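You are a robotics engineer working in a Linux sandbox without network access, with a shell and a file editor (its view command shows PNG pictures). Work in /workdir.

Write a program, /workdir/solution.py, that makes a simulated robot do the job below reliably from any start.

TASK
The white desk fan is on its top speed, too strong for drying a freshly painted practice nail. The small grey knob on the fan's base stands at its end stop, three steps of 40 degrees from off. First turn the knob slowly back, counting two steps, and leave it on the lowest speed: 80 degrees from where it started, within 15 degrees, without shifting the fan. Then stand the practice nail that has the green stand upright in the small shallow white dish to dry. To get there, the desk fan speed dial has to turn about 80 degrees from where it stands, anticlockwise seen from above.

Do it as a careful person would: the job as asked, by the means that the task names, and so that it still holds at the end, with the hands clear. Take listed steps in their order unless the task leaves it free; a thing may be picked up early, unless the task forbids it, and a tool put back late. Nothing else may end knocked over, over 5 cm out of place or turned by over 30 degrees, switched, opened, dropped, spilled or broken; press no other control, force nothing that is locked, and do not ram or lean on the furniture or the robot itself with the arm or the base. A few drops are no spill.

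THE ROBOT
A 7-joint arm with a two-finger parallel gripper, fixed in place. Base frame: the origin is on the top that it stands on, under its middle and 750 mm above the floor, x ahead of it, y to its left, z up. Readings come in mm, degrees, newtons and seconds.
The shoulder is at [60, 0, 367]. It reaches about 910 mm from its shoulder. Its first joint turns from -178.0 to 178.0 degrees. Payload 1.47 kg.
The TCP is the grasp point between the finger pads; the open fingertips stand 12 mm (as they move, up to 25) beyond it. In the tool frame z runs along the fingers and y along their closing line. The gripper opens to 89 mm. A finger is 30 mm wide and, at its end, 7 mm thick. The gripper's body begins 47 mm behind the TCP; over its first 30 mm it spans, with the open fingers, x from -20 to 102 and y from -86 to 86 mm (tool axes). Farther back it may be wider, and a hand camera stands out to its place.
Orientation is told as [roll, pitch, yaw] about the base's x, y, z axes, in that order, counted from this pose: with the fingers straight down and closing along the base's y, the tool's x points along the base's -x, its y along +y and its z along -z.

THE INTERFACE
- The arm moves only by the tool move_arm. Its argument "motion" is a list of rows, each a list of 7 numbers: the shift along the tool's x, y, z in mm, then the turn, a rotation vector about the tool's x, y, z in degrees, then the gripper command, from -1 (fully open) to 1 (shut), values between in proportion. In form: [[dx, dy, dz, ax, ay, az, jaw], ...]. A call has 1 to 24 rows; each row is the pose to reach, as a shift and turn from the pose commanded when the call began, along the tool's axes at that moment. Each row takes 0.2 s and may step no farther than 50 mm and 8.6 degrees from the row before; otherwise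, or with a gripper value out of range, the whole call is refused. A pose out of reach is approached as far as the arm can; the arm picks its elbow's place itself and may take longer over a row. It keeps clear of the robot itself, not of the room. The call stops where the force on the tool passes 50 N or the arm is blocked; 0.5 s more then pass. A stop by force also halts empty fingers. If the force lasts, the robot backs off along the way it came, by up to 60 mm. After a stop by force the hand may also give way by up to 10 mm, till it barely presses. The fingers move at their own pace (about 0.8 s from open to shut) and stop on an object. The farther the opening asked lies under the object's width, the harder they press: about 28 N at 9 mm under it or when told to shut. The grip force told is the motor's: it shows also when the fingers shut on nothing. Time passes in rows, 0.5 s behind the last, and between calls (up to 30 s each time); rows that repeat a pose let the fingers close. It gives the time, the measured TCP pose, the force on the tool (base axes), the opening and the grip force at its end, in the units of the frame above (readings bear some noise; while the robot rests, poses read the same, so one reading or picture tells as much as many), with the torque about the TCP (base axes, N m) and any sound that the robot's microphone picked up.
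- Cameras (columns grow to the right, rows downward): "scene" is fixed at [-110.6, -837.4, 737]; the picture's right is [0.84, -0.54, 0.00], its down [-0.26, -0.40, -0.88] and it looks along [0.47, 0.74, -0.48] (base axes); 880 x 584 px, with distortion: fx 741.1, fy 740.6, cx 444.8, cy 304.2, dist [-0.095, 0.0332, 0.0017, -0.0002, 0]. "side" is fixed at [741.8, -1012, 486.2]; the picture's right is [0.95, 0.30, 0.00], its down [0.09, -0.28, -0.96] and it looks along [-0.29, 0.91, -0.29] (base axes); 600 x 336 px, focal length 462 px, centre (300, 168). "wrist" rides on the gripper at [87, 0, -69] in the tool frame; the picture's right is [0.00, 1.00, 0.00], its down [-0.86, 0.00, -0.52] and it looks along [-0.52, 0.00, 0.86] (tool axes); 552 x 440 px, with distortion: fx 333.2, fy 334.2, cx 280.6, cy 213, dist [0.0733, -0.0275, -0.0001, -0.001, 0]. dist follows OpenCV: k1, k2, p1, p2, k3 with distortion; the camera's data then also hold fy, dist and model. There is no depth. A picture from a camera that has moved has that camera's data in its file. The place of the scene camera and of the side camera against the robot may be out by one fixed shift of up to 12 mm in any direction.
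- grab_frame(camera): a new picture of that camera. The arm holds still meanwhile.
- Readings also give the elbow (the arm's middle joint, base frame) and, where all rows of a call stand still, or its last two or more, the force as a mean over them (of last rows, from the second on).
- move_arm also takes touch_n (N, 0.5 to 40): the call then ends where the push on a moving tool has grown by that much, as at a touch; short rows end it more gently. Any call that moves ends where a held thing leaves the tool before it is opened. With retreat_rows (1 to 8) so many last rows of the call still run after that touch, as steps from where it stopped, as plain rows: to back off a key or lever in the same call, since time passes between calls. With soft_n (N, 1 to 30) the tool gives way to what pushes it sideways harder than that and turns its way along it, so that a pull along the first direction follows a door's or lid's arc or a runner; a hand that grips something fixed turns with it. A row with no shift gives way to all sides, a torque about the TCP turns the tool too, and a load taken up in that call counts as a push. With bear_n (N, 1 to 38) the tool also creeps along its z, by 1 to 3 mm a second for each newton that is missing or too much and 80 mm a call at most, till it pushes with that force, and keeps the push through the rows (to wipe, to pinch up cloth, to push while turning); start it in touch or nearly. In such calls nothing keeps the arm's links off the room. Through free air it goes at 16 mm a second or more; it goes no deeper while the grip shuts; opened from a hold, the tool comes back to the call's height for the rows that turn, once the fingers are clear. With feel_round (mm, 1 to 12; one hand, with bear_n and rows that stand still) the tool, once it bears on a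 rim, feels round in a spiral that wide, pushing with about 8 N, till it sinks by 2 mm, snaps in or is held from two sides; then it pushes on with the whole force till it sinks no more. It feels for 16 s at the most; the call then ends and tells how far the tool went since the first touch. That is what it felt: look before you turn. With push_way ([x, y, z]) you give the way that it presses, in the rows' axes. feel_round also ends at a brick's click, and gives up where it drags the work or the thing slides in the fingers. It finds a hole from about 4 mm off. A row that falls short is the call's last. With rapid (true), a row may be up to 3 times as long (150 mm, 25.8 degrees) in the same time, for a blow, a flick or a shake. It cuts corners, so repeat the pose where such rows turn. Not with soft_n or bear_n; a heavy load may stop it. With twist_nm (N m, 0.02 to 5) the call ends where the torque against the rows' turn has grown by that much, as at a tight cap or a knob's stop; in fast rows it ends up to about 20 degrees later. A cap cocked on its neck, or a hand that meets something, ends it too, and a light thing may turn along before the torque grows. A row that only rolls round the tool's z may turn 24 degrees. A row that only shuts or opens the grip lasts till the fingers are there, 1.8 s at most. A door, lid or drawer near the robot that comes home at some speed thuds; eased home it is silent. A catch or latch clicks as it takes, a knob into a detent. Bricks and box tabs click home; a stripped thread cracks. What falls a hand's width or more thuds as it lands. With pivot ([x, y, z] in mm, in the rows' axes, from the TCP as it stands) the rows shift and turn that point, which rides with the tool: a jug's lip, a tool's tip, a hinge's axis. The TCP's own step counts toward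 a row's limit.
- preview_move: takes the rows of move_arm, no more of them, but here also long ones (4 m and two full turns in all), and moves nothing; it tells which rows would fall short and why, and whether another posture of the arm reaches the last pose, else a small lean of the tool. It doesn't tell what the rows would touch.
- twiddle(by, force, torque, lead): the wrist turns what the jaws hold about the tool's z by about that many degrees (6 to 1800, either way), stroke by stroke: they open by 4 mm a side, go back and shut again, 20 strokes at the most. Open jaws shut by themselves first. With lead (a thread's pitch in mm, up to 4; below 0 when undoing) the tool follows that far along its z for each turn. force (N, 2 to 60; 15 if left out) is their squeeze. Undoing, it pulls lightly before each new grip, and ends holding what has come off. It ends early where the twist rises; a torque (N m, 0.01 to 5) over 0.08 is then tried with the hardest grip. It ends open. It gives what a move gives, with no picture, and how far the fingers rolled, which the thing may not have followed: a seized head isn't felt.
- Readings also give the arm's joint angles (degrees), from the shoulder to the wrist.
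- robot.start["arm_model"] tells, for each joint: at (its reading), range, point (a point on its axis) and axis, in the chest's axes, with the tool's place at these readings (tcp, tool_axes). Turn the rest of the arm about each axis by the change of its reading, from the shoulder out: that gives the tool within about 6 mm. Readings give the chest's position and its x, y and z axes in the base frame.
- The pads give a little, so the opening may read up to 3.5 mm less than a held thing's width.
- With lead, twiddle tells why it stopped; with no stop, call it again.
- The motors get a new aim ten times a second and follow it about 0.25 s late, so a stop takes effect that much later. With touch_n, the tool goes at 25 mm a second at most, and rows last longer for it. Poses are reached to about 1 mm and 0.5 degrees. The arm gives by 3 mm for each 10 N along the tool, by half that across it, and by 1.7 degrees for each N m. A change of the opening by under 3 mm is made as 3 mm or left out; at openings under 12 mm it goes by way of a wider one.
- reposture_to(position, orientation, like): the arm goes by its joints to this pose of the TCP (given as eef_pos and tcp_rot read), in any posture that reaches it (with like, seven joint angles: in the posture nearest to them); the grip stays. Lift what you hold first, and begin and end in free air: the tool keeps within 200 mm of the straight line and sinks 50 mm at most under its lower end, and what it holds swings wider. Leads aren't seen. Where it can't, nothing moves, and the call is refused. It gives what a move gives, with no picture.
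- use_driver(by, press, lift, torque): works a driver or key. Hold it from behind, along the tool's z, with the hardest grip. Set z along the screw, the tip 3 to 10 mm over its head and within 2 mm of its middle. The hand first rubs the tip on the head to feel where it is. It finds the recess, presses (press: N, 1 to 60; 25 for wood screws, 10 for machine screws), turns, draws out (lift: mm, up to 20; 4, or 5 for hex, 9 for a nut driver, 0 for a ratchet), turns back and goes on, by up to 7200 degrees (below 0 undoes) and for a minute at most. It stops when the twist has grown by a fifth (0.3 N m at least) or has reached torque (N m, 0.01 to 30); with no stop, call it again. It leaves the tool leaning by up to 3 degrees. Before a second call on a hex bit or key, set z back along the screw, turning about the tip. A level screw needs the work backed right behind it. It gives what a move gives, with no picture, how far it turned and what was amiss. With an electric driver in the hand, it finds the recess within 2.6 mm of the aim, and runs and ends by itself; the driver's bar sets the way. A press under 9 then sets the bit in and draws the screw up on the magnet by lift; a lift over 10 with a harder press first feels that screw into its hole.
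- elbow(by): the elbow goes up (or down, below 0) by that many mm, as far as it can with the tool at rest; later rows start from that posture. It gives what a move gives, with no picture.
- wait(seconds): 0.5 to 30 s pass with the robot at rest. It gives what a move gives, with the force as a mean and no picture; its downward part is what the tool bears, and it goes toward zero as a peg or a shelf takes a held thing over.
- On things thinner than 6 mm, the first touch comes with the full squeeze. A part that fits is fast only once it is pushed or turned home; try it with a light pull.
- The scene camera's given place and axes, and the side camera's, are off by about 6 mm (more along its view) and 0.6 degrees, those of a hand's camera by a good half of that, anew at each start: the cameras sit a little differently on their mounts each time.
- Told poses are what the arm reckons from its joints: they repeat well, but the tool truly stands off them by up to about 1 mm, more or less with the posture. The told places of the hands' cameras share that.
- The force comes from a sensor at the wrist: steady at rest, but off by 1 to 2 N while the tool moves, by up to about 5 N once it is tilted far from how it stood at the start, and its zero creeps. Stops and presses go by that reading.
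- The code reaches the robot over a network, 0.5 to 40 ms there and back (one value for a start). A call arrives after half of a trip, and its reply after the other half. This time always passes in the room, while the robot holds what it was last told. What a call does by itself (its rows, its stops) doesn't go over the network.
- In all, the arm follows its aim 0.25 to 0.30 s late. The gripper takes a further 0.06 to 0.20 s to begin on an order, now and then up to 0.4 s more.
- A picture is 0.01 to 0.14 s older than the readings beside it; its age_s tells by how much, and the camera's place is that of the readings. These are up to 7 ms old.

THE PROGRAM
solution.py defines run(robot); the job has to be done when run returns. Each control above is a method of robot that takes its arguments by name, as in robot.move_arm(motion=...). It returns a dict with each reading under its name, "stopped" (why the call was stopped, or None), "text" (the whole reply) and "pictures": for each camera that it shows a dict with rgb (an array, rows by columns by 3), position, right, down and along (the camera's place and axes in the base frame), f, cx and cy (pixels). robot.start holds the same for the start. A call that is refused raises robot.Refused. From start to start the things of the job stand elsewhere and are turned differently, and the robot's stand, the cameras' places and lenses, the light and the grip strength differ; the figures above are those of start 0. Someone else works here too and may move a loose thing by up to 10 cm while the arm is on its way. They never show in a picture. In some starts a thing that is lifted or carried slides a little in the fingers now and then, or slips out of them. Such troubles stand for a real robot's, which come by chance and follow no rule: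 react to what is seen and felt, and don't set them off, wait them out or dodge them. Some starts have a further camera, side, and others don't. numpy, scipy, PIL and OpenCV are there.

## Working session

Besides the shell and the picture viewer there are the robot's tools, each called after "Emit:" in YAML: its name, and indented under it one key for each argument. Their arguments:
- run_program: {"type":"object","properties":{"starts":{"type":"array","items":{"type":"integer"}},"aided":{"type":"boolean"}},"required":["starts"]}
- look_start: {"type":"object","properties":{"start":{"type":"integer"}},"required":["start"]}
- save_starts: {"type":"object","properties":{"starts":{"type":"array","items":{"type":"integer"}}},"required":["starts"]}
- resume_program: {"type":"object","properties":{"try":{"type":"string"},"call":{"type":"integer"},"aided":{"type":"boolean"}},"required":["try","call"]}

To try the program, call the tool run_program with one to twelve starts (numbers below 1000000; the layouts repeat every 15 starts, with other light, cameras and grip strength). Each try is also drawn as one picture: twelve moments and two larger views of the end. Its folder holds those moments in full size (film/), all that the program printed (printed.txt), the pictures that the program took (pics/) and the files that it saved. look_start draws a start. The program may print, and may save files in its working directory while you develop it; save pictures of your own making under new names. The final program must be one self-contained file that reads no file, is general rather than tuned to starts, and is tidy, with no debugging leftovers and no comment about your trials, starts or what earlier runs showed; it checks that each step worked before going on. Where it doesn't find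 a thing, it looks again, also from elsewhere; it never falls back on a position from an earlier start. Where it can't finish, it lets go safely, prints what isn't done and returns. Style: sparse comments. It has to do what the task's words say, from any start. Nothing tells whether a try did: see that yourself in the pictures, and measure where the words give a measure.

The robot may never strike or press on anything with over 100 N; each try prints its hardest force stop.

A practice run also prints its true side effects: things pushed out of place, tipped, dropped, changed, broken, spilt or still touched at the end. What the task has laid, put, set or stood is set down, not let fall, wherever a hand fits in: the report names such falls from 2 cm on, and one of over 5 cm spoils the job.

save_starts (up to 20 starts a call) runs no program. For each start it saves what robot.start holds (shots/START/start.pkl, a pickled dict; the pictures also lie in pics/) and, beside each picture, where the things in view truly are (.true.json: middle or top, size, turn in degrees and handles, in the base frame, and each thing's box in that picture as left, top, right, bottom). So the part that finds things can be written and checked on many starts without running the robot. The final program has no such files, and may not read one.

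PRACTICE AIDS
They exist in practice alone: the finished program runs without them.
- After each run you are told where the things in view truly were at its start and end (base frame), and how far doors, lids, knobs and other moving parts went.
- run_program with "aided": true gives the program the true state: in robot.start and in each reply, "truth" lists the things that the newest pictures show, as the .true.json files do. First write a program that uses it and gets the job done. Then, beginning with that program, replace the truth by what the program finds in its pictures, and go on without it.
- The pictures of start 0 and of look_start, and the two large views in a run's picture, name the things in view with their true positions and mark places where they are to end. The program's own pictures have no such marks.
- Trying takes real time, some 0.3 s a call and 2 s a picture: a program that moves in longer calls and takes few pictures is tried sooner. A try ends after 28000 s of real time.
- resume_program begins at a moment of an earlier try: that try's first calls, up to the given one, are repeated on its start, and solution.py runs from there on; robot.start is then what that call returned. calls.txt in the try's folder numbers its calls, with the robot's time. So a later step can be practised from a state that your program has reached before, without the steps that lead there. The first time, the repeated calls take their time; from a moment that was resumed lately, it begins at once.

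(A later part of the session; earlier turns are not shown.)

Emit:
run_program:
  starts: [88,1066,1216,1036,1171,1098,1068,1100,1145]

```text
start 88: the program ran to its end; ended at 123 s after 81 calls; force stops 0; side effects: none; picture: runs/026_start88/film.png
truly, at the start (base frame, mm): desk fan speed dial middle [635.0, 303.0, 48.0], turned to 120.0 degrees (shut 0.0, open 120.0); practice nail on a green stand middle [387.0, 188.0, 16.0], turned 112.0 degrees; trinket dish middle [697.0, -24.0, 12.0], turned 175.0 degrees; kettle lid middle [365.0, 436.0, 215.0], turned to -0.0 degrees (shut 0.0, open 82.0); sixty second key middle [167.0, 395.0, 88.0], slid to -0.0 (shut 0.0, open 2.0); kettle middle [393.0, 435.0, 114.0], turned 0.0 degrees; nail lamp plug middle [249.0, 638.0, 180.0], turned 0.0 degrees; kettle plug middle [320.0, 638.0, 180.0], turned 0.0 degrees; nail lamp middle [120.0, 425.0, 44.0], turned 0.0 degrees; kettle base middle [362.0, 435.0, 12.0], turned 0.0 degrees; kettle switch middle [417.0, 338.0, 38.0], turned to 0.0 degrees (shut 0.0, open 14.0); thirty second key middle [73.0, 395.0, 88.0], slid to -0.0 (shut 0.0, open 2.0); pink gel pot lid middle [287.0, 273.0, 19.0], turned 2.0 degrees; red gel pot lid middle [225.0, 265.0, 19.0], turned -10.0 degrees; pink gel pot middle [287.0, 273.0, 11.0], turned 2.0 degrees; blue gel pot lid middle [349.0, 265.0, 19.0], turned 14.0 degrees
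truly, at the end (base frame, mm): desk fan speed dial middle [635.0, 302.0, 48.0], turned to 40.2 degrees (shut 0.0, open 120.0); practice nail on a green stand middle [699.0, -25.0, 24.0], turned 110.0 degrees; trinket dish middle [697.0, -24.0, 12.0], turned 175.0 degrees; desk fan vanes middle [651.0, 323.0, 266.0], turned to 401688.8 degrees (shut 0.0, open 180.0); desk fan middle [671.0, 361.0, 201.0], turned -30.0 degrees
truly, parts that move: desk fan speed dial turns from 0 (shut) to 120 (open) degrees: 120 at the start, 40.1 to 120 on the way, 40.2 at the end; kettle lid turns from 0 (shut) to 82 (open) degrees: -0 at the start, -0 to -0 on the way, -0 at the end; sixty second key slides from 0 (shut) to 2 (open) mm: -0 at the start, -0 to -0 on the way, -0 at the end; kettle switch turns from 0 (shut) to 14 (open) degrees: 0 at the start, 0 to 0 on the way, 0 at the end; thirty second key slides from 0 (shut) to 2 (open) mm: -0 at the start, -0 to -0 on the way, -0 at the end; desk fan vanes turns from 0 (shut) to 180 (open) degrees: 52308.8 at the start, 52308.8 to 401689 on the way, 401689 at the end; blue case clasp button slides from 0 (shut) to 2 (open) mm: -0 at the start, -0 to -0 on the way, -0 at the end; blue set large clipper elastic slides from 0 (shut) to 6 (open) mm: 2.4 at the start, 2.4 to 2.4 on the way, 2.4 at the end
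Done: the fan is on its lowest speed and the green nail stands in the dish.

start 1066: the program ran to its end; ended at 116 s after 80 calls; force stops 0; side effects: none; picture: runs/026_start1066/film.png
truly, at the start (base frame, mm): desk fan speed dial middle [585.0, 303.0, 48.0], turned to 120.0 degrees (shut 0.0, open 120.0); practice nail on a green stand middle [357.0, 201.0, 16.0], turned 138.0 degrees; trinket dish middle [315.0, 88.0, 12.0], turned 177.0 degrees; kettle lid middle [315.0, 436.0, 215.0], turned to -0.0 degrees (shut 0.0, open 82.0); sixty second key middle [117.0, 395.0, 88.0], slid to -0.0 (shut 0.0, open 2.0); thirty second key middle [23.0, 395.0, 88.0], slid to -0.0 (shut 0.0, open 2.0); nail lamp middle [70.0, 425.0, 44.0], turned 0.0 degrees; nail lamp plug middle [199.0, 638.0, 180.0], turned 0.0 degrees; kettle middle [343.0, 435.0, 114.0], turned 0.0 degrees; kettle plug middle [270.0, 638.0, 180.0], turned 0.0 degrees; red gel pot lid middle [175.0, 265.0, 19.0], turned -10.0 degrees; pink gel pot lid middle [237.0, 273.0, 19.0], turned 2.0 degrees; red gel pot middle [175.0, 265.0, 11.0], turned -10.0 degrees; pink gel pot middle [237.0, 273.0, 11.0], turned 2.0 degrees; ear pick middle [50.0, 295.0, 1.0], turned -15.0 degrees; blue gel pot lid middle [299.0, 265.0, 19.0], turned 14.0 degrees
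truly, at the end (base frame, mm): desk fan speed dial middle [585.0, 302.0, 48.0], turned to 40.0 degrees (shut 0.0, open 120.0); practice nail on a green stand middle [316.0, 88.0, 24.0], turned 153.0 degrees; trinket dish middle [315.0, 88.0, 12.0], turned 177.0 degrees; practice nail on a black stand middle [225.0, 182.0, 16.0], turned 90.0 degrees; blue gel pot lid middle [299.0, 265.0, 19.0], turned 14.0 degrees; blue gel pot middle [299.0, 265.0, 11.0], turned 14.0 degrees; practice nail on a white stand middle [170.0, 182.0, 16.0], turned 90.0 degrees; pink gel pot lid middle [237.0, 273.0, 19.0], turned 2.0 degrees; pink gel pot middle [237.0, 273.0, 11.0], turned 2.0 degrees; red gel pot lid middle [175.0, 265.0, 19.0], turned -10.0 degrees; red gel pot middle [175.0, 265.0, 11.0], turned -10.0 degrees; kettle switch middle [367.0, 338.0, 38.0], turned to 0.0 degrees (shut 0.0, open 14.0); blue case clasp button middle [94.0, 208.0, 8.0], slid to -0.0 (shut 0.0, open 2.0); manicure case middle [62.0, 206.0, 5.0], turned 93.0 degrees; kettle lid middle [315.0, 436.0, 215.0], turned to -0.0 degrees (shut 0.0, open 82.0); kettle middle [343.0, 435.0, 114.0], turned 0.0 degrees
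truly, parts that move: desk fan speed dial turns from 0 (shut) to 120 (open) degrees: 120 at the start, 40 to 120 on the way, 40 at the end; kettle lid turns from 0 (shut) to 82 (open) degrees: -0 at the start, -0 to -0 on the way, -0 at the end; sixty second key slides from 0 (shut) to 2 (open) mm: -0 at the start, -0 to -0 on the way, -0 at the end; thirty second key slides from 0 (shut) to 2 (open) mm: -0 at the start, -0 to -0 on the way, -0 at the end; blue case clasp button slides from 0 (shut) to 2 (open) mm: -0 at the start, -0 to -0 on the way, -0 at the end; blue set large nail clipper lever turns from 0 (shut) to 174 (open) degrees: -0 at the start, -0 to -0 on the way, -0 at the end; desk fan vanes turns from 0 (shut) to 180 (open) degrees: 51592.2 at the start, 51592.2 to 307955 on the way, 307955 at the end; kettle switch turns from 0 (shut) to 14 (open) degrees: 0 at the start, 0 to 0 on the way, 0 at the end
Done: the fan is on its lowest speed and the green nail stands in the dish.

start 1216: the program ran to its end; ended at 143 s after 97 calls; force stops 0; side effects: none; picture: runs/026_start1216/film.png
truly, at the start (base frame, mm): desk fan speed dial middle [585.0, 303.0, 48.0], turned to 120.0 degrees (shut 0.0, open 120.0); practice nail on a green stand middle [357.0, 201.0, 16.0], turned 138.0 degrees; trinket dish middle [315.0, 88.0, 12.0], turned 177.0 degrees; kettle lid middle [315.0, 436.0, 215.0], turned to -0.0 degrees (shut 0.0, open 82.0); sixty second key middle [117.0, 395.0, 88.0], slid to -0.0 (shut 0.0, open 2.0); kettle middle [343.0, 435.0, 114.0], turned 0.0 degrees; pink gel pot lid middle [237.0, 273.0, 19.0], turned 2.0 degrees; nail lamp middle [70.0, 425.0, 44.0], turned 0.0 degrees; red gel pot lid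 middle [175.0, 265.0, 19.0], turned -10.0 degrees; thirty second key middle [23.0, 395.0, 88.0], slid to -0.0 (shut 0.0, open 2.0); pink gel pot middle [237.0, 273.0, 11.0], turned 2.0 degrees; red gel pot middle [175.0, 265.0, 11.0], turned -10.0 degrees; blue gel pot lid middle [299.0, 265.0, 19.0], turned 14.0 degrees; kettle switch middle [367.0, 338.0, 38.0], turned to 0.0 degrees (shut 0.0, open 14.0); kettle base middle [312.0, 435.0, 12.0], turned 0.0 degrees; blue gel pot middle [299.0, 265.0, 11.0], turned 14.0 degrees
truly, at the end (base frame, mm): desk fan speed dial middle [585.0, 302.0, 48.0], turned to 39.6 degrees (shut 0.0, open 120.0); practice nail on a green stand middle [315.0, 88.0, 24.0], turned 118.0 degrees; trinket dish middle [315.0, 88.0, 12.0], turned 177.0 degrees; practice nail on a black stand middle [225.0, 182.0, 16.0], turned 90.0 degrees; blue gel pot lid middle [299.0, 265.0, 19.0], turned 14.0 degrees; blue gel pot middle [299.0, 265.0, 11.0], turned 14.0 degrees; practice nail on a white stand middle [170.0, 182.0, 16.0], turned 90.0 degrees; pink gel pot lid middle [237.0, 273.0, 19.0], turned 2.0 degrees; pink gel pot middle [237.0, 273.0, 11.0], turned 2.0 degrees; red gel pot lid middle [175.0, 265.0, 19.0], turned -10.0 degrees; kettle switch middle [367.0, 338.0, 38.0], turned to 0.0 degrees (shut 0.0, open 14.0); blue case clasp button middle [94.0, 208.0, 8.0], slid to -0.0 (shut 0.0, open 2.0); manicure case middle [62.0, 206.0, 5.0], turned 93.0 degrees; kettle lid middle [315.0, 436.0, 215.0], turned to -0.0 degrees (shut 0.0, open 82.0); kettle middle [343.0, 435.0, 114.0], turned 0.0 degrees; desk fan vanes middle [601.0, 324.0, 266.0], turned to 239128.6 degrees (shut 0.0, open 180.0)
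truly, parts that move: desk fan speed dial turns from 0 (shut) to 120 (open) degrees: 120 at the start, 39.6 to 120 on the way, 39.6 at the end; kettle lid turns from 0 (shut) to 82 (open) degrees: -0 at the start, -0 to -0 on the way, -0 at the end; sixty second key slides from 0 (shut) to 2 (open) mm: -0 at the start, -0 to -0 on the way, -0 at the end; thirty second key slides from 0 (shut) to 2 (open) mm: -0 at the start, -0 to -0 on the way, -0 at the end; kettle switch turns from 0 (shut) to 14 (open) degrees: 0 at the start, 0 to 0 on the way, 0 at the end; desk fan vanes turns from 0 (shut) to 180 (open) degrees: 52561.7 at the start, 52561.7 to 239129 on the way, 239129 at the end; blue case clasp button slides from 0 (shut) to 2 (open) mm: -0 at the start, -0 to -0 on the way, -0 at the end; blue set large clipper elastic slides from 0 (shut) to 6 (open) mm: 2.4 at the start, 2.4 to 2.4 on the way, 2.4 at the end
Looking for the nail again: the green stand is no longer where it was
Done: the fan is on its lowest speed and the green nail stands in the dish.

start 1036: the program ran to its end; ended at 139 s after 97 calls; force stops 0; side effects: none; picture: runs/026_start1036/film.png
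truly, at the start (base frame, mm): desk fan speed dial middle [585.0, 303.0, 48.0], turned to 120.0 degrees (shut 0.0, open 120.0); practice nail on a green stand middle [357.0, 201.0, 16.0], turned 138.0 degrees; trinket dish middle [315.0, 88.0, 12.0], turned 177.0 degrees; kettle lid middle [315.0, 436.0, 215.0], turned to -0.0 degrees (shut 0.0, open 82.0); desk fan vanes middle [601.0, 324.0, 266.0], turned to 26169.1 degrees (shut 0.0, open 180.0); kettle middle [343.0, 435.0, 114.0], turned 0.0 degrees; kettle switch middle [367.0, 338.0, 38.0], turned to 0.0 degrees (shut 0.0, open 14.0); desk fan middle [621.0, 361.0, 201.0], turned -30.0 degrees; blue gel pot lid middle [299.0, 265.0, 19.0], turned 14.0 degrees; blue gel pot middle [299.0, 265.0, 11.0], turned 14.0 degrees; kettle base middle [312.0, 435.0, 12.0], turned 0.0 degrees; pink gel pot lid middle [237.0, 273.0, 19.0], turned 2.0 degrees; pink gel pot middle [237.0, 273.0, 11.0], turned 2.0 degrees; red gel pot lid middle [175.0, 265.0, 19.0], turned -10.0 degrees; practice nail on a black stand middle [225.0, 182.0, 16.0], turned 90.0 degrees; red gel pot middle [175.0, 265.0, 11.0], turned -10.0 degrees
truly, at the end (base frame, mm): desk fan speed dial middle [585.0, 302.0, 48.0], turned to 40.0 degrees (shut 0.0, open 120.0); practice nail on a green stand middle [314.0, 87.0, 24.0], turned 149.0 degrees; trinket dish middle [315.0, 88.0, 12.0], turned 177.0 degrees; practice nail on a black stand middle [225.0, 182.0, 16.0], turned 90.0 degrees; blue gel pot lid middle [299.0, 265.0, 19.0], turned 14.0 degrees; blue gel pot middle [299.0, 265.0, 11.0], turned 14.0 degrees; practice nail on a white stand middle [170.0, 182.0, 16.0], turned 90.0 degrees; pink gel pot lid middle [237.0, 273.0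, 19.0], turned 2.0 degrees; pink gel pot middle [237.0, 273.0, 11.0], turned 2.0 degrees; red gel pot lid middle [175.0, 265.0, 19.0], turned -10.0 degrees; red gel pot middle [175.0, 265.0, 11.0], turned -10.0 degrees; kettle switch middle [367.0, 338.0, 38.0], turned to 0.0 degrees (shut 0.0, open 14.0); blue case clasp button middle [94.0, 208.0, 8.0], slid to -0.0 (shut 0.0, open 2.0); manicure case middle [62.0, 206.0, 5.0], turned 93.0 degrees; kettle lid middle [315.0, 436.0, 215.0], turned to -0.0 degrees (shut 0.0, open 82.0); kettle middle [343.0, 435.0, 114.0], turned 0.0 degrees
truly, parts that move: desk fan speed dial turns from 0 (shut) to 120 (open) degrees: 120 at the start, 40 to 120 on the way, 40 at the end; kettle lid turns from 0 (shut) to 82 (open) degrees: -0 at the start, -0 to -0 on the way, -0 at the end; desk fan vanes turns from 0 (shut) to 180 (open) degrees: 26169.1 at the start, 26169.1 to 396402 on the way, 396402 at the end; kettle switch turns from 0 (shut) to 14 (open) degrees: 0 at the start, 0 to 0 on the way, 0 at the end; blue case clasp button slides from 0 (shut) to 2 (open) mm: -0 at the start, -0 to -0 on the way, -0 at the end; blue set large clipper elastic slides from 0 (shut) to 6 (open) mm: 2.4 at the start, 2.4 to 2.4 on the way, 2.4 at the end; blue set large nail clipper lever turns from 0 (shut) to 174 (open) degrees: -0 at the start, -0 to -0 on the way, -0 at the end; blue set large nail clipper jaw turns from 0 (shut) to 2 (open) degrees: -0 at the start, -0 to -0 on the way, -0 at the end
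Looking for the nail again: the green stand is no longer where it was
Done: the fan is on its lowest speed and the green nail stands in the dish.

start 1171: the program ran to its end; ended at 120 s after 80 calls; force stops 0; side effects: none; picture: runs/026_start1171/film.png
truly, at the start (base frame, mm): desk fan speed dial middle [585.0, 303.0, 48.0], turned to 120.0 degrees (shut 0.0, open 120.0); practice nail on a green stand middle [357.0, 201.0, 16.0], turned 138.0 degrees; trinket dish middle [315.0, 88.0, 12.0], turned 177.0 degrees; desk fan vanes middle [601.0, 324.0, 266.0], turned to 26253.4 degrees (shut 0.0, open 180.0); kettle lid middle [315.0, 436.0, 215.0], turned to -0.0 degrees (shut 0.0, open 82.0); kettle middle [343.0, 435.0, 114.0], turned 0.0 degrees; desk fan middle [621.0, 361.0, 201.0], turned -30.0 degrees; kettle switch middle [367.0, 338.0, 38.0], turned to 0.0 degrees (shut 0.0, open 14.0); blue gel pot lid middle [299.0, 265.0, 19.0], turned 14.0 degrees; blue gel pot middle [299.0, 265.0, 11.0], turned 14.0 degrees; kettle base middle [312.0, 435.0, 12.0], turned 0.0 degrees; pink gel pot lid middle [237.0, 273.0, 19.0], turned 2.0 degrees; fan plug middle [555.0, 638.0, 180.0], turned 0.0 degrees; pink gel pot middle [237.0, 273.0, 11.0], turned 2.0 degrees; kettle plug middle [270.0, 638.0, 180.0], turned 0.0 degrees; red gel pot lid middle [175.0, 265.0, 19.0], turned -10.0 degrees
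truly, at the end (base frame, mm): desk fan speed dial middle [583.0, 303.0, 48.0], turned to 39.6 degrees (shut 0.0, open 120.0); practice nail on a green stand middle [314.0, 88.0, 24.0], turned 153.0 degrees; trinket dish middle [315.0, 88.0, 12.0], turned 177.0 degrees; practice nail on a black stand middle [225.0, 182.0, 16.0], turned 90.0 degrees; blue gel pot lid middle [299.0, 265.0, 19.0], turned 14.0 degrees; practice nail on a white stand middle [170.0, 182.0, 16.0], turned 90.0 degrees; blue gel pot middle [299.0, 265.0, 11.0], turned 14.0 degrees; pink gel pot lid middle [237.0, 273.0, 19.0], turned 2.0 degrees; pink gel pot middle [237.0, 273.0, 11.0], turned 2.0 degrees; red gel pot lid middle [175.0, 265.0, 19.0], turned -10.0 degrees; red gel pot middle [175.0, 265.0, 11.0], turned -10.0 degrees; kettle switch middle [367.0, 338.0, 38.0], turned to 0.0 degrees (shut 0.0, open 14.0); blue case clasp button middle [94.0, 208.0, 8.0], slid to -0.0 (shut 0.0, open 2.0); large nail clipper middle [76.0, 190.0, 4.0], turned 93.0 degrees; manicure case middle [62.0, 206.0, 5.0], turned 93.0 degrees; kettle lid middle [315.0, 436.0, 215.0], turned to -0.0 degrees (shut 0.0, open 82.0)
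truly, parts that move: desk fan speed dial turns from 0 (shut) to 120 (open) degrees: 120 at the start, 39.4 to 120 on the way, 39.6 at the end; desk fan vanes turns from 0 (shut) to 180 (open) degrees: 26253.4 at the start, 26253.4 to 237686 on the way, 237686 at the end; kettle lid turns from 0 (shut) to 82 (open) degrees: -0 at the start, -0 to -0 on the way, -0 at the end; kettle switch turns from 0 (shut) to 14 (open) degrees: 0 at the start, 0 to 0 on the way, 0 at the end; blue case clasp button slides from 0 (shut) to 2 (open) mm: -0 at the start, -0 to -0 on the way, -0 at the end; blue set large clipper elastic slides from 0 (shut) to 6 (open) mm: 2.4 at the start, 2.4 to 2.4 on the way, 2.4 at the end; blue set large nail clipper jaw turns from 0 (shut) to 2 (open) degrees: -0 at the start, -0 to -0 on the way, -0 at the end; sixty second key slides from 0 (shut) to 2 (open) mm: -0 at the start, -0 to -0 on the way, -0 at the end
Done: the fan is on its lowest speed and the green nail stands in the dish.

start 1098: the program ran to its end; ended at 119 s after 80 calls; force stops 0; side effects: none; picture: runs/026_start1098/film.png
truly, at the start (base frame, mm): desk fan speed dial middle [585.0, 303.0, 48.0], turned to 120.0 degrees (shut 0.0, open 120.0); practice nail on a green stand middle [248.0, 112.0, 16.0], turned 8.0 degrees; trinket dish middle [515.0, -47.0, 12.0], turned 170.0 degrees; desk fan vanes middle [601.0, 324.0, 266.0], turned to 26422.1 degrees (shut 0.0, open 180.0); kettle lid middle [315.0, 436.0, 215.0], turned to -0.0 degrees (shut 0.0, open 82.0); desk fan middle [621.0, 361.0, 201.0], turned -30.0 degrees; kettle switch middle [367.0, 338.0, 38.0], turned to 0.0 degrees (shut 0.0, open 14.0); kettle middle [343.0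, 435.0, 114.0], turned 0.0 degrees; blue gel pot lid middle [299.0, 265.0, 19.0], turned 14.0 degrees; blue gel pot middle [299.0, 265.0, 11.0], turned 14.0 degrees; pink gel pot lid middle [237.0, 273.0, 19.0], turned 2.0 degrees; pink gel pot middle [237.0, 273.0, 11.0], turned 2.0 degrees; kettle base middle [312.0, 435.0, 12.0], turned 0.0 degrees; practice nail on a black stand middle [225.0, 182.0, 16.0], turned 90.0 degrees; red gel pot lid middle [175.0, 265.0, 19.0], turned -10.0 degrees; fan plug middle [555.0, 638.0, 180.0], turned 0.0 degrees
truly, at the end (base frame, mm): desk fan speed dial middle [585.0, 302.0, 48.0], turned to 40.0 degrees (shut 0.0, open 120.0); practice nail on a green stand middle [516.0, -50.0, 24.0], turned 3.0 degrees; trinket dish middle [515.0, -47.0, 12.0], turned 170.0 degrees; desk fan vanes middle [601.0, 324.0, 266.0], turned to 232462.3 degrees (shut 0.0, open 180.0); practice nail on a black stand middle [225.0, 182.0, 16.0], turned 90.0 degrees; blue gel pot lid middle [299.0, 265.0, 19.0], turned 14.0 degrees; blue gel pot middle [299.0, 265.0, 11.0], turned 14.0 degrees; desk fan middle [621.0, 361.0, 201.0], turned -30.0 degrees; kettle switch middle [367.0, 338.0, 38.0], turned to 0.0 degrees (shut 0.0, open 14.0)
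truly, parts that move: desk fan speed dial turns from 0 (shut) to 120 (open) degrees: 120 at the start, 40 to 120 on the way, 40 at the end; desk fan vanes turns from 0 (shut) to 180 (open) degrees: 26422.1 at the start, 26422.1 to 232462 on the way, 232462 at the end; kettle lid turns from 0 (shut) to 82 (open) degrees: -0 at the start, -0 to -0 on the way, -0 at the end; kettle switch turns from 0 (shut) to 14 (open) degrees: 0 at the start, 0 to 0 on the way, 0 at the end; blue case clasp button slides from 0 (shut) to 2 (open) mm: -0 at the start, -0 to -0 on the way, -0 at the end; blue set large clipper elastic slides from 0 (shut) to 6 (open) mm: 2.4 at the start, 2.4 to 2.4 on the way, 2.4 at the end; blue set large nail clipper jaw turns from 0 (shut) to 2 (open) degrees: -0 at the start, -0 to -0 on the way, -0 at the end; blue set large nail clipper lever turns from 0 (shut) to 174 (open) degrees: -0 at the start, -0 to -0 on the way, -0 at the end
Done: the fan is on its lowest speed and the green nail stands in the dish.

start 1068: the program ran to its end; ended at 116 s after 78 calls; force stops 0; side effects: none; picture: runs/026_start1068/film.png
truly, at the start (base frame, mm): desk fan speed dial middle [585.0, 303.0, 48.0], turned to 120.0 degrees (shut 0.0, open 120.0); practice nail on a green stand middle [248.0, 112.0, 16.0], turned 8.0 degrees; trinket dish middle [515.0, -47.0, 12.0], turned 170.0 degrees; desk fan vanes middle [601.0, 324.0, 266.0], turned to 26632.9 degrees (shut 0.0, open 180.0); practice nail on a black stand middle [225.0, 182.0, 16.0], turned 90.0 degrees; blue gel pot lid middle [299.0, 265.0, 19.0], turned 14.0 degrees; blue gel pot middle [299.0, 265.0, 11.0], turned 14.0 degrees
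truly, at the end (base frame, mm): desk fan speed dial middle [585.0, 303.0, 48.0], turned to 39.5 degrees (shut 0.0, open 120.0); practice nail on a green stand middle [518.0, -50.0, 24.0], turned 3.0 degrees; trinket dish middle [515.0, -47.0, 12.0], turned 170.0 degrees; desk fan vanes middle [601.0, 324.0, 266.0], turned to 208675.9 degrees (shut 0.0, open 180.0); practice nail on a black stand middle [225.0, 182.0, 16.0], turned 90.0 degrees; blue gel pot lid middle [299.0, 265.0, 19.0], turned 14.0 degrees; blue gel pot middle [299.0, 265.0, 11.0], turned 14.0 degrees; desk fan middle [621.0, 361.0, 201.0], turned -30.0 degrees; kettle switch middle [367.0, 338.0, 38.0], turned to 0.0 degrees (shut 0.0, open 14.0)
truly, parts that move: desk fan speed dial turns from 0 (shut) to 120 (open) degrees: 120 at the start, 39.4 to 120 on the way, 39.5 at the end; desk fan vanes turns from 0 (shut) to 180 (open) degrees: 26632.9 at the start, 26632.9 to 208676 on the way, 208676 at the end; kettle switch turns from 0 (shut) to 14 (open) degrees: 0 at the start, 0 to 0 on the way, 0 at the end; kettle lid turns from 0 (shut) to 82 (open) degrees: -0 at the start, -0 to -0 on the way, -0 at the end; blue case clasp button slides from 0 (shut) to 2 (open) mm: -0 at the start, -0 to -0 on the way, -0 at the end; blue set large clipper elastic slides from 0 (shut) to 6 (open) mm: 2.4 at the start, 2.4 to 2.4 on the way, 2.4 at the end; blue set large nail clipper jaw turns from 0 (shut) to 2 (open) degrees: -0 at the start, -0 to -0 on the way, -0 at the end; blue set large nail clipper lever turns from 0 (shut) to 174 (open) degrees: -0 at the start, -0 to -0 on the way, -0 at the end
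Done: the fan is on its lowest speed and the green nail stands in the dish.

start 1100: the program ran to its end; ended at 114 s after 79 calls; force stops 0; side effects: none; picture: runs/026_start1100/film.png
truly, at the start (base frame, mm): desk fan speed dial middle [585.0, 303.0, 48.0], turned to 120.0 degrees (shut 0.0, open 120.0); practice nail on a green stand middle [310.0, 165.0, 16.0], turned -163.0 degrees; trinket dish middle [624.0, 2.0, 12.0], turned 106.0 degrees; desk fan vanes middle [601.0, 324.0, 266.0], turned to 26675.1 degrees (shut 0.0, open 180.0)
truly, at the end (base frame, mm): desk fan speed dial middle [585.0, 302.0, 48.0], turned to 39.6 degrees (shut 0.0, open 120.0); practice nail on a green stand middle [628.0, 0.0, 24.0], turned -164.0 degrees; trinket dish middle [625.0, 2.0, 12.0], turned 106.0 degrees; desk fan vanes middle [601.0, 324.0, 266.0], turned to 209684.2 degrees (shut 0.0, open 180.0); desk fan middle [621.0, 361.0, 201.0], turned -30.0 degrees
truly, parts that move: desk fan speed dial turns from 0 (shut) to 120 (open) degrees: 120 at the start, 39.6 to 120 on the way, 39.6 at the end; desk fan vanes turns from 0 (shut) to 180 (open) degrees: 26675.1 at the start, 26675.1 to 209684 on the way, 209684 at the end; kettle switch turns from 0 (shut) to 14 (open) degrees: 0 at the start, 0 to 0 on the way, 0 at the end; kettle lid turns from 0 (shut) to 82 (open) degrees: -0 at the start, -0 to -0 on the way, -0 at the end; blue case clasp button slides from 0 (shut) to 2 (open) mm: -0 at the start, -0 to -0 on the way, -0 at the end; blue set large clipper elastic slides from 0 (shut) to 6 (open) mm: 2.4 at the start, 2.4 to 2.4 on the way, 2.4 at the end; blue set large nail clipper jaw turns from 0 (shut)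 to 2 (open) degrees: -0 at the start, -0 to -0 on the way, -0 at the end; blue set large nail clipper lever turns from 0 (shut) to 174 (open) degrees: -0 at the start, -0 to -0 on the way, -0 at the end
Done: the fan is on its lowest speed and the green nail stands in the dish.

start 1145: the program ran to its end; ended at 136 s after 95 calls; force stops 0; side effects: none; picture: runs/026_start1145/film.png
truly, at the start (base frame, mm): desk fan speed dial middle [585.0, 303.0, 48.0], turned to 120.0 degrees (shut 0.0, open 120.0); practice nail on a green stand middle [310.0, 165.0, 16.0], turned -163.0 degrees; trinket dish middle [624.0, 2.0, 12.0], turned 106.0 degrees; desk fan vanes middle [601.0, 324.0, 266.0], turned to 26253.4 degrees (shut 0.0, open 180.0); practice nail on a black stand middle [225.0, 182.0, 16.0], turned 90.0 degrees; blue gel pot lid middle [299.0, 265.0, 19.0], turned 14.0 degrees; blue gel pot middle [299.0, 265.0, 11.0], turned 14.0 degrees; kettle switch middle [367.0, 338.0, 38.0], turned to 0.0 degrees (shut 0.0, open 14.0); pink gel pot lid middle [237.0, 273.0, 19.0], turned 2.0 degrees; practice nail on a white stand middle [170.0, 182.0, 16.0], turned 90.0 degrees; desk fan middle [621.0, 361.0, 201.0], turned -30.0 degrees; pink gel pot middle [237.0, 273.0, 11.0], turned 2.0 degrees; kettle lid middle [315.0, 436.0, 215.0], turned to -0.0 degrees (shut 0.0, open 82.0)
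truly, at the end (base frame, mm): desk fan speed dial middle [585.0, 302.0, 48.0], turned to 40.2 degrees (shut 0.0, open 120.0); practice nail on a green stand middle [624.0, 2.0, 24.0], turned -159.0 degrees; trinket dish middle [624.0, 2.0, 12.0], turned 106.0 degrees; desk fan vanes middle [601.0, 324.0, 266.0], turned to 426604.0 degrees (shut 0.0, open 180.0); desk fan middle [621.0, 361.0, 201.0], turned -30.0 degrees
truly, parts that move: desk fan speed dial turns from 0 (shut) to 120 (open) degrees: 120 at the start, 40.1 to 120 on the way, 40.2 at the end; desk fan vanes turns from 0 (shut) to 180 (open) degrees: 26253.4 at the start, 26253.4 to 426604 on the way, 426604 at the end; kettle switch turns from 0 (shut) to 14 (open) degrees: 0 at the start, 0 to 0 on the way, 0 at the end; kettle lid turns from 0 (shut) to 82 (open) degrees: -0 at the start, -0 to -0 on the way, -0 at the end; blue case clasp button slides from 0 (shut) to 2 (open) mm: -0 at the start, -0 to -0 on the way, -0 at the end; blue set large clipper elastic slides from 0 (shut) to 6 (open) mm: 2.4 at the start, 2.4 to 2.4 on the way, 2.4 at the end; blue set large nail clipper jaw turns from 0 (shut) to 2 (open) degrees: -0 at the start, -0 to -0 on the way, -0 at the end; blue set large nail clipper lever turns from 0 (shut) to 174 (open) degrees: -0 at the start, -0 to -0 on the way, -0 at the end
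Looking for the nail again: the green stand is no longer where it was
Done: the fan is on its lowest speed and the green nail stands in the dish.
```

```bash
cd /workdir; cp main.py solution.py; sed -n 1,50p runs/026_start1171/log.txt | cut -c1-150; grep -h measure_fan runs/026_*/log.txt | sed 's/np.float64//;s/array//' | cut -c1-140
```

```text
  #1 move 2 1.0 [428.0, 319.1, 311.8] [0 0 0] F [-0.01, 0.0, -0.02] w 88.9 [  34    4    7  115   -1   61 -139]  
  #2 move 5 2.5 [427.8, 219.3, 312.0] [0 0 0] F [0.1, 0.1, 0.1] w 88.9 [  29   -7    2  127    0   60 -149]  
  #3 move 10 5.0 [469.7, -40.9, 340.1] [  0   0 -32] F [0.1, -0.1, 0.0] w 88.9 [  12  -12  -16  127   -4   64 -151]  
  #4 repo 0 10.6 [470.1, -40.0, 339.9] [ 0  0 90] F [0.1, 0.0, 0.0] w 88.9 [ 40 -16 -42 127 -12  66  94]  
  #5 move 5 12.1 [469.8, -49.9, 337.9] [  0 -22  85] F [-0.8, -0.6, -0.4] w 88.9 [ 42 -15 -56 126  10  66  78]  
  #6 pic wrist
search_fan -> Fan(knob=array([586.9, 309.8, 113.1]), heading=np.float64(61.42131331397535))
  #7 move 12 15.3 [599.4, 196.0, 164.0] [  0 -12  96] F [-0.5, -0.2, -0.2] w 88.9 [ 49  37 -38 102  44  54  72]  
  #8 pic wrist
  #9 move 12 18.2 [483.9, 258.6, 164.4] [  0 -12  27] F [-0.2, 0.3, 0.3] w 88.9 [ 92  29 -59 130  48  30 151]  
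  #10 pic wrist
  #11 move 7 20.2 [531.6, 208.9, 164.6] [  0 -12  61] F [-0.5, 0.1, -0.1] w 88.9 [ 69  27 -48 124  47  37 106]  
  #12 pic wrist
measure_fan -> Fan(knob=array([583.3, 302.4, 117. ]), heading=np.float64(60.82961429646572)) mount [ 2.  -0.8  1.6 -0.4  0.2  0.3]
  #13 move 1 22.4 [531.5, 208.9, 164.6] [  0 -12  62] F [-0.41, 0.11, 0.04] w 51.8 [ 69  27 -48 124  47  37 106]  
  #14 move 7 24.4 [545.3, 234.3, 124.0] [  0 -50  61] F [-2.4, -0.7, -0.1] w 51.8 [ 45  29 -28 129 116  45  38]  
  #15 move 7 26.3 [533.5, 278.8, 105.0] [  0 -50  26] F [-1.6, 0.3, 0.9] w 51.8 [ 67  35 -33 124 175  23  27]  
  #16 move 12 29.5 [574.3, 298.3, 66.3] [  0 -50  26] F [-1.5, 0.4, 0.8] w 51.8 [ 61  46 -28 112 174  23  30]  
  #17 wait 0 30.5 [574.2, 298.4, 66.5] [  0 -50  26] F [-1.54, 0.4, 0.82] w 51.8 [ 61  46 -28 112 174  23  30]  
  #18 move 1 31.8 [574.6, 298.1, 66.1] [  0 -50  26] F [-1.42, 0.1, 0.78] w 31.3 [ 61  46 -28 112 174  23  31]  
  #19 wait 0 32.9 [574.6, 298.1, 66.1] [  0 -50  26] F [-1.51, -0.85, 0.75] w 31.3 [ 61  46 -28 112 174  23  31]  
  #20 move 6 34.6 [575.6, 296.3, 65.9] [  1 -50  35] F [-0.4, -2.8, 0.5] w 31.3 [ 55  44 -24 114 159  29  33]  
  #21 wait 0 35.6 [575.6, 296.4, 65.9] [  1 -50  35] F [-0.52, -2.8, 0.56] w 31.3 [ 55  44 -24 114 159  29  33]  
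  #22 move 6 37.4 [576.9, 294.8, 66.0] [  1 -50  45] F [-0.7, -1.8, 0.3] w 31.3 [ 50  43 -22 115 144  34  36]  
  #23 wait 0 38.4 [576.9, 294.8, 66.0] [  1 -50  45] F [-0.83, -1.55, 0.3] w 31.3 [ 50  43 -22 116 144  34  36]  
  #24 move 6 40.1 [578.2, 293.6, 65.9] [  1 -50  55] F [-0.8, -2.2, 0.0] w 31.3 [ 46  44 -22 115 130  41  37]  
  #25 wait 0 41.1 [578.2, 293.6, 65.9] [  1 -50  55] F [-0.88, -2.03, 0.0] w 31.3 [ 46  44 -22 115 130  40  38]  
  #26 move 6 43.6 [580.1, 292.5, 65.9] [  1 -50  65] F [-0.3, -1.3, -1.8] w 31.3 [ 43  45 -23 113 117  47  39]  
  #27 wait 0 45.2 [580.1, 292.5, 65.9] [  1 -50  65] F [-0.72, -1.57, -2.91] w 31.3 [ 43  45 -23 113 117  47  39]  
  #28 wait 0 46.2 [580.1, 292.5, 65.9] [  1 -50  65] F [-1.26, -1.95, -3.65] w 31.3 [ 43  45 -23 113 117  47  39]  
  #29 move 6 48.2 [581.7, 291.9, 65.8] [  1 -50  76] F [-1.7, -3.2, -4.4] w 31.0 [ 40  47 -24 109 106  54  40]  
  #30 wait 0 49.2 [581.7, 291.9, 65.9] [  1 -50  75] F [-1.5, -3.0, -4.61] w 31.0 [ 40  47 -24 109 106  54  40]  
  #31 move 6 51.0 [583.6, 291.5, 66.0] [  0 -50  86] F [-0.8, -3.4, -4.7] w 31.0 [ 38  51 -26 103  97  61  40] click 
  #32 wait 0 52.0 [583.6, 291.5, 66.0] [  0 -50  86] F [-0.57, -3.23, -5.0] w 31.0 [ 38  51 -26 103  97  61  40]  
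  #33 move 6 53.9 [584.5, 291.7, 65.9] [  0 -50  96] F [-0.5, -1.5, -2.7] w 31.0 [ 36  54 -26  97  88  68  40]  
  #34 wait 0 55.0 [584.4, 291.7, 65.9] [  0 -50  96] F [-0.63, -1.07, -2.55] w 31.0 [ 36  54 -26  97  88  68  40]  
  #35 move 6 56.7 [586.3, 291.9, 65.9] [  0 -50 106] F [-1.7, -0.4, -1.0] w 31.0 [ 33  58 -26  88  81  75  40]  
  #36 wait 0 58.2 [586.3, 291.9, 65.9] [  0 -50 105] F [-1.66, -0.09, -1.1] w 31.0 [ 33  58 -26  88  81  75  40]  
turn_knob -> None
  #37 move 1 60.1 [587.0, 291.2, 66.3] [  0 -50 106] F [-2.11, -1.99, -1.58] w 51.5 [ 33  58 -26  88  81  74  39]  
  #38 move 8 62.3 [599.1, 247.0, 105.1] [  0 -50 106] F [-2.3, -2.4, -1.1] w 51.5 [ 31  54 -30  89  78  80  39]  
  #39 move 1 63.6 [599.1, 247.0, 105.0] [  0 -50 106] F [-2.3, -2.39, -1.09] w 88.6 [ 31  54 -30  89  78  80  39]  
  #40 move 7 65.5 [595.7, 188.1, 164.1] [  0 -12  96] F [-0.4, -0.5, -0.3] w 88.6 [ 58  42 -51 103  54  58  67]  
  #41 pic wrist
  #42 move 12 68.5 [479.8, 252.2, 164.3] [  0 -12  26] F [-0.3, 0.1, 0.1] w 88.6 [102  39 -70 130  62  38 143]  
  #43 pic wrist
  #44 move 7 70.5 [527.7, 202.1, 164.4] [  0 -12  61] F [-0.4, -0.1, 0.0] w 88.6 [ 80  34 -61 124  58  43 100]  
  #45 pic wrist
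measure_fan -> Fan(knob=array([582.1, 302.9,  18.4]), heading=np.float64(60.31656144455968)) mount [ 2.  -0.3  1.6 -0.4  0.2  0.3]
  #46 move 12 74.4 [470.3, -40.4, 339.9] [ 0  0 35] F [0.0, -0.2, 0.0] w 88.6 [  98   32 -115  125   31   72  114]  
measure_fan -> Fan(knob=([582.9, 303.5, 117.5]), heading=(61.25900474710682)) mount [ 1.3 -2.7  5.1 -0.2  0.4  0.4]
measure_fan -> Fan(knob=([583.2, 304.1,  18.7]), heading=(61.17058062527757)) mount [ 1.1 -2.1  5.4 -0.3  0.4  0.5]
measure_fan -> Fan(knob=([584. , 302.8, 117.2]), heading=(61.31050305672669)) mount [ 1.5 -1.8  6.1 -0.3  0.4  0.5]
measure_fan -> Fan(knob=([583.5, 303.1,  18.7]), heading=(61.197765777457)) mount [ 1.5 -1.4  5.9 -0.3  0.4  0.5]
measure_fan -> Fan(knob=([586.7, 301.7, 117.2]), heading=(60.5617961564103)) mount [-3.   0.9  3.9 -0.2  0.4  0.1]
measure_fan -> Fan(knob=([587.2, 301.9,  19.1]), heading=(60.4131294503788)) mount [-3.2  1.6  3.8 -0.3  0.4  0.1]
measure_fan -> Fan(knob=([584.4, 302.8, 116.7]), heading=(60.94401972800098)) mount [ 3.6 -0.4  6.7  0.1  0.1  0.4]
measure_fan -> Fan(knob=([584.7, 302.8,  18.8]), heading=(60.9924682646052)) mount [ 3.6 -0.2  6.5  0.2  0.1  0.4]
measure_fan -> Fan(knob=([585.4, 303.2, 116.8]), heading=(60.55462084903316)) mount [ 0.  -0.1 -1.7 -0.8  0.2  0.2]
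measure_fan -> Fan(knob=([585.8, 302.7,  18.9]), heading=(60.4897791462878)) mount [-0.7  0.4 -2.1 -0.9  0.3  0.2]
measure_fan -> Fan(knob=([583.1, 301.7, 117.1]), heading=(61.03081627822228)) mount [ 3.8  3.   1.8 -0.2  0.2  0.5]
measure_fan -> Fan(knob=([583.1, 301.7,  17.9]), heading=(60.823279269518956)) mount [ 3.8  3.3  1.5 -0.2  0.2  0.5]
measure_fan -> Fan(knob=([583.3, 302.4, 117. ]), heading=(60.82961429646572)) mount [ 2.  -0.8  1.6 -0.4  0.2  0.3]
measure_fan -> Fan(knob=([582.1, 302.9,  18.4]), heading=(60.31656144455968)) mount [ 2.  -0.3  1.6 -0.4  0.2  0.3]
measure_fan -> Fan(knob=([585.1, 302.2, 117.1]), heading=(60.38634918144857)) mount [ 2.5 -1.7  4.4 -0.1  0.3  0.5]
measure_fan -> Fan(knob=([585. , 303.2,  17.8]), heading=(60.253186690709704)) mount [ 2.7 -0.4  5.  -0.1  0.3  0.5]
measure_fan -> Fan(knob=([633.9, 302.2, 117.7]), heading=(60.82244056649025)) mount [-0.5 -1.1 -4.8 -0.4  0.3  0.3]
measure_fan -> Fan(knob=([633.9, 302.2,  19. ]), heading=(60.72096322226509)) mount [-0.5 -0.8 -4.8 -0.4  0.4  0.3]
```

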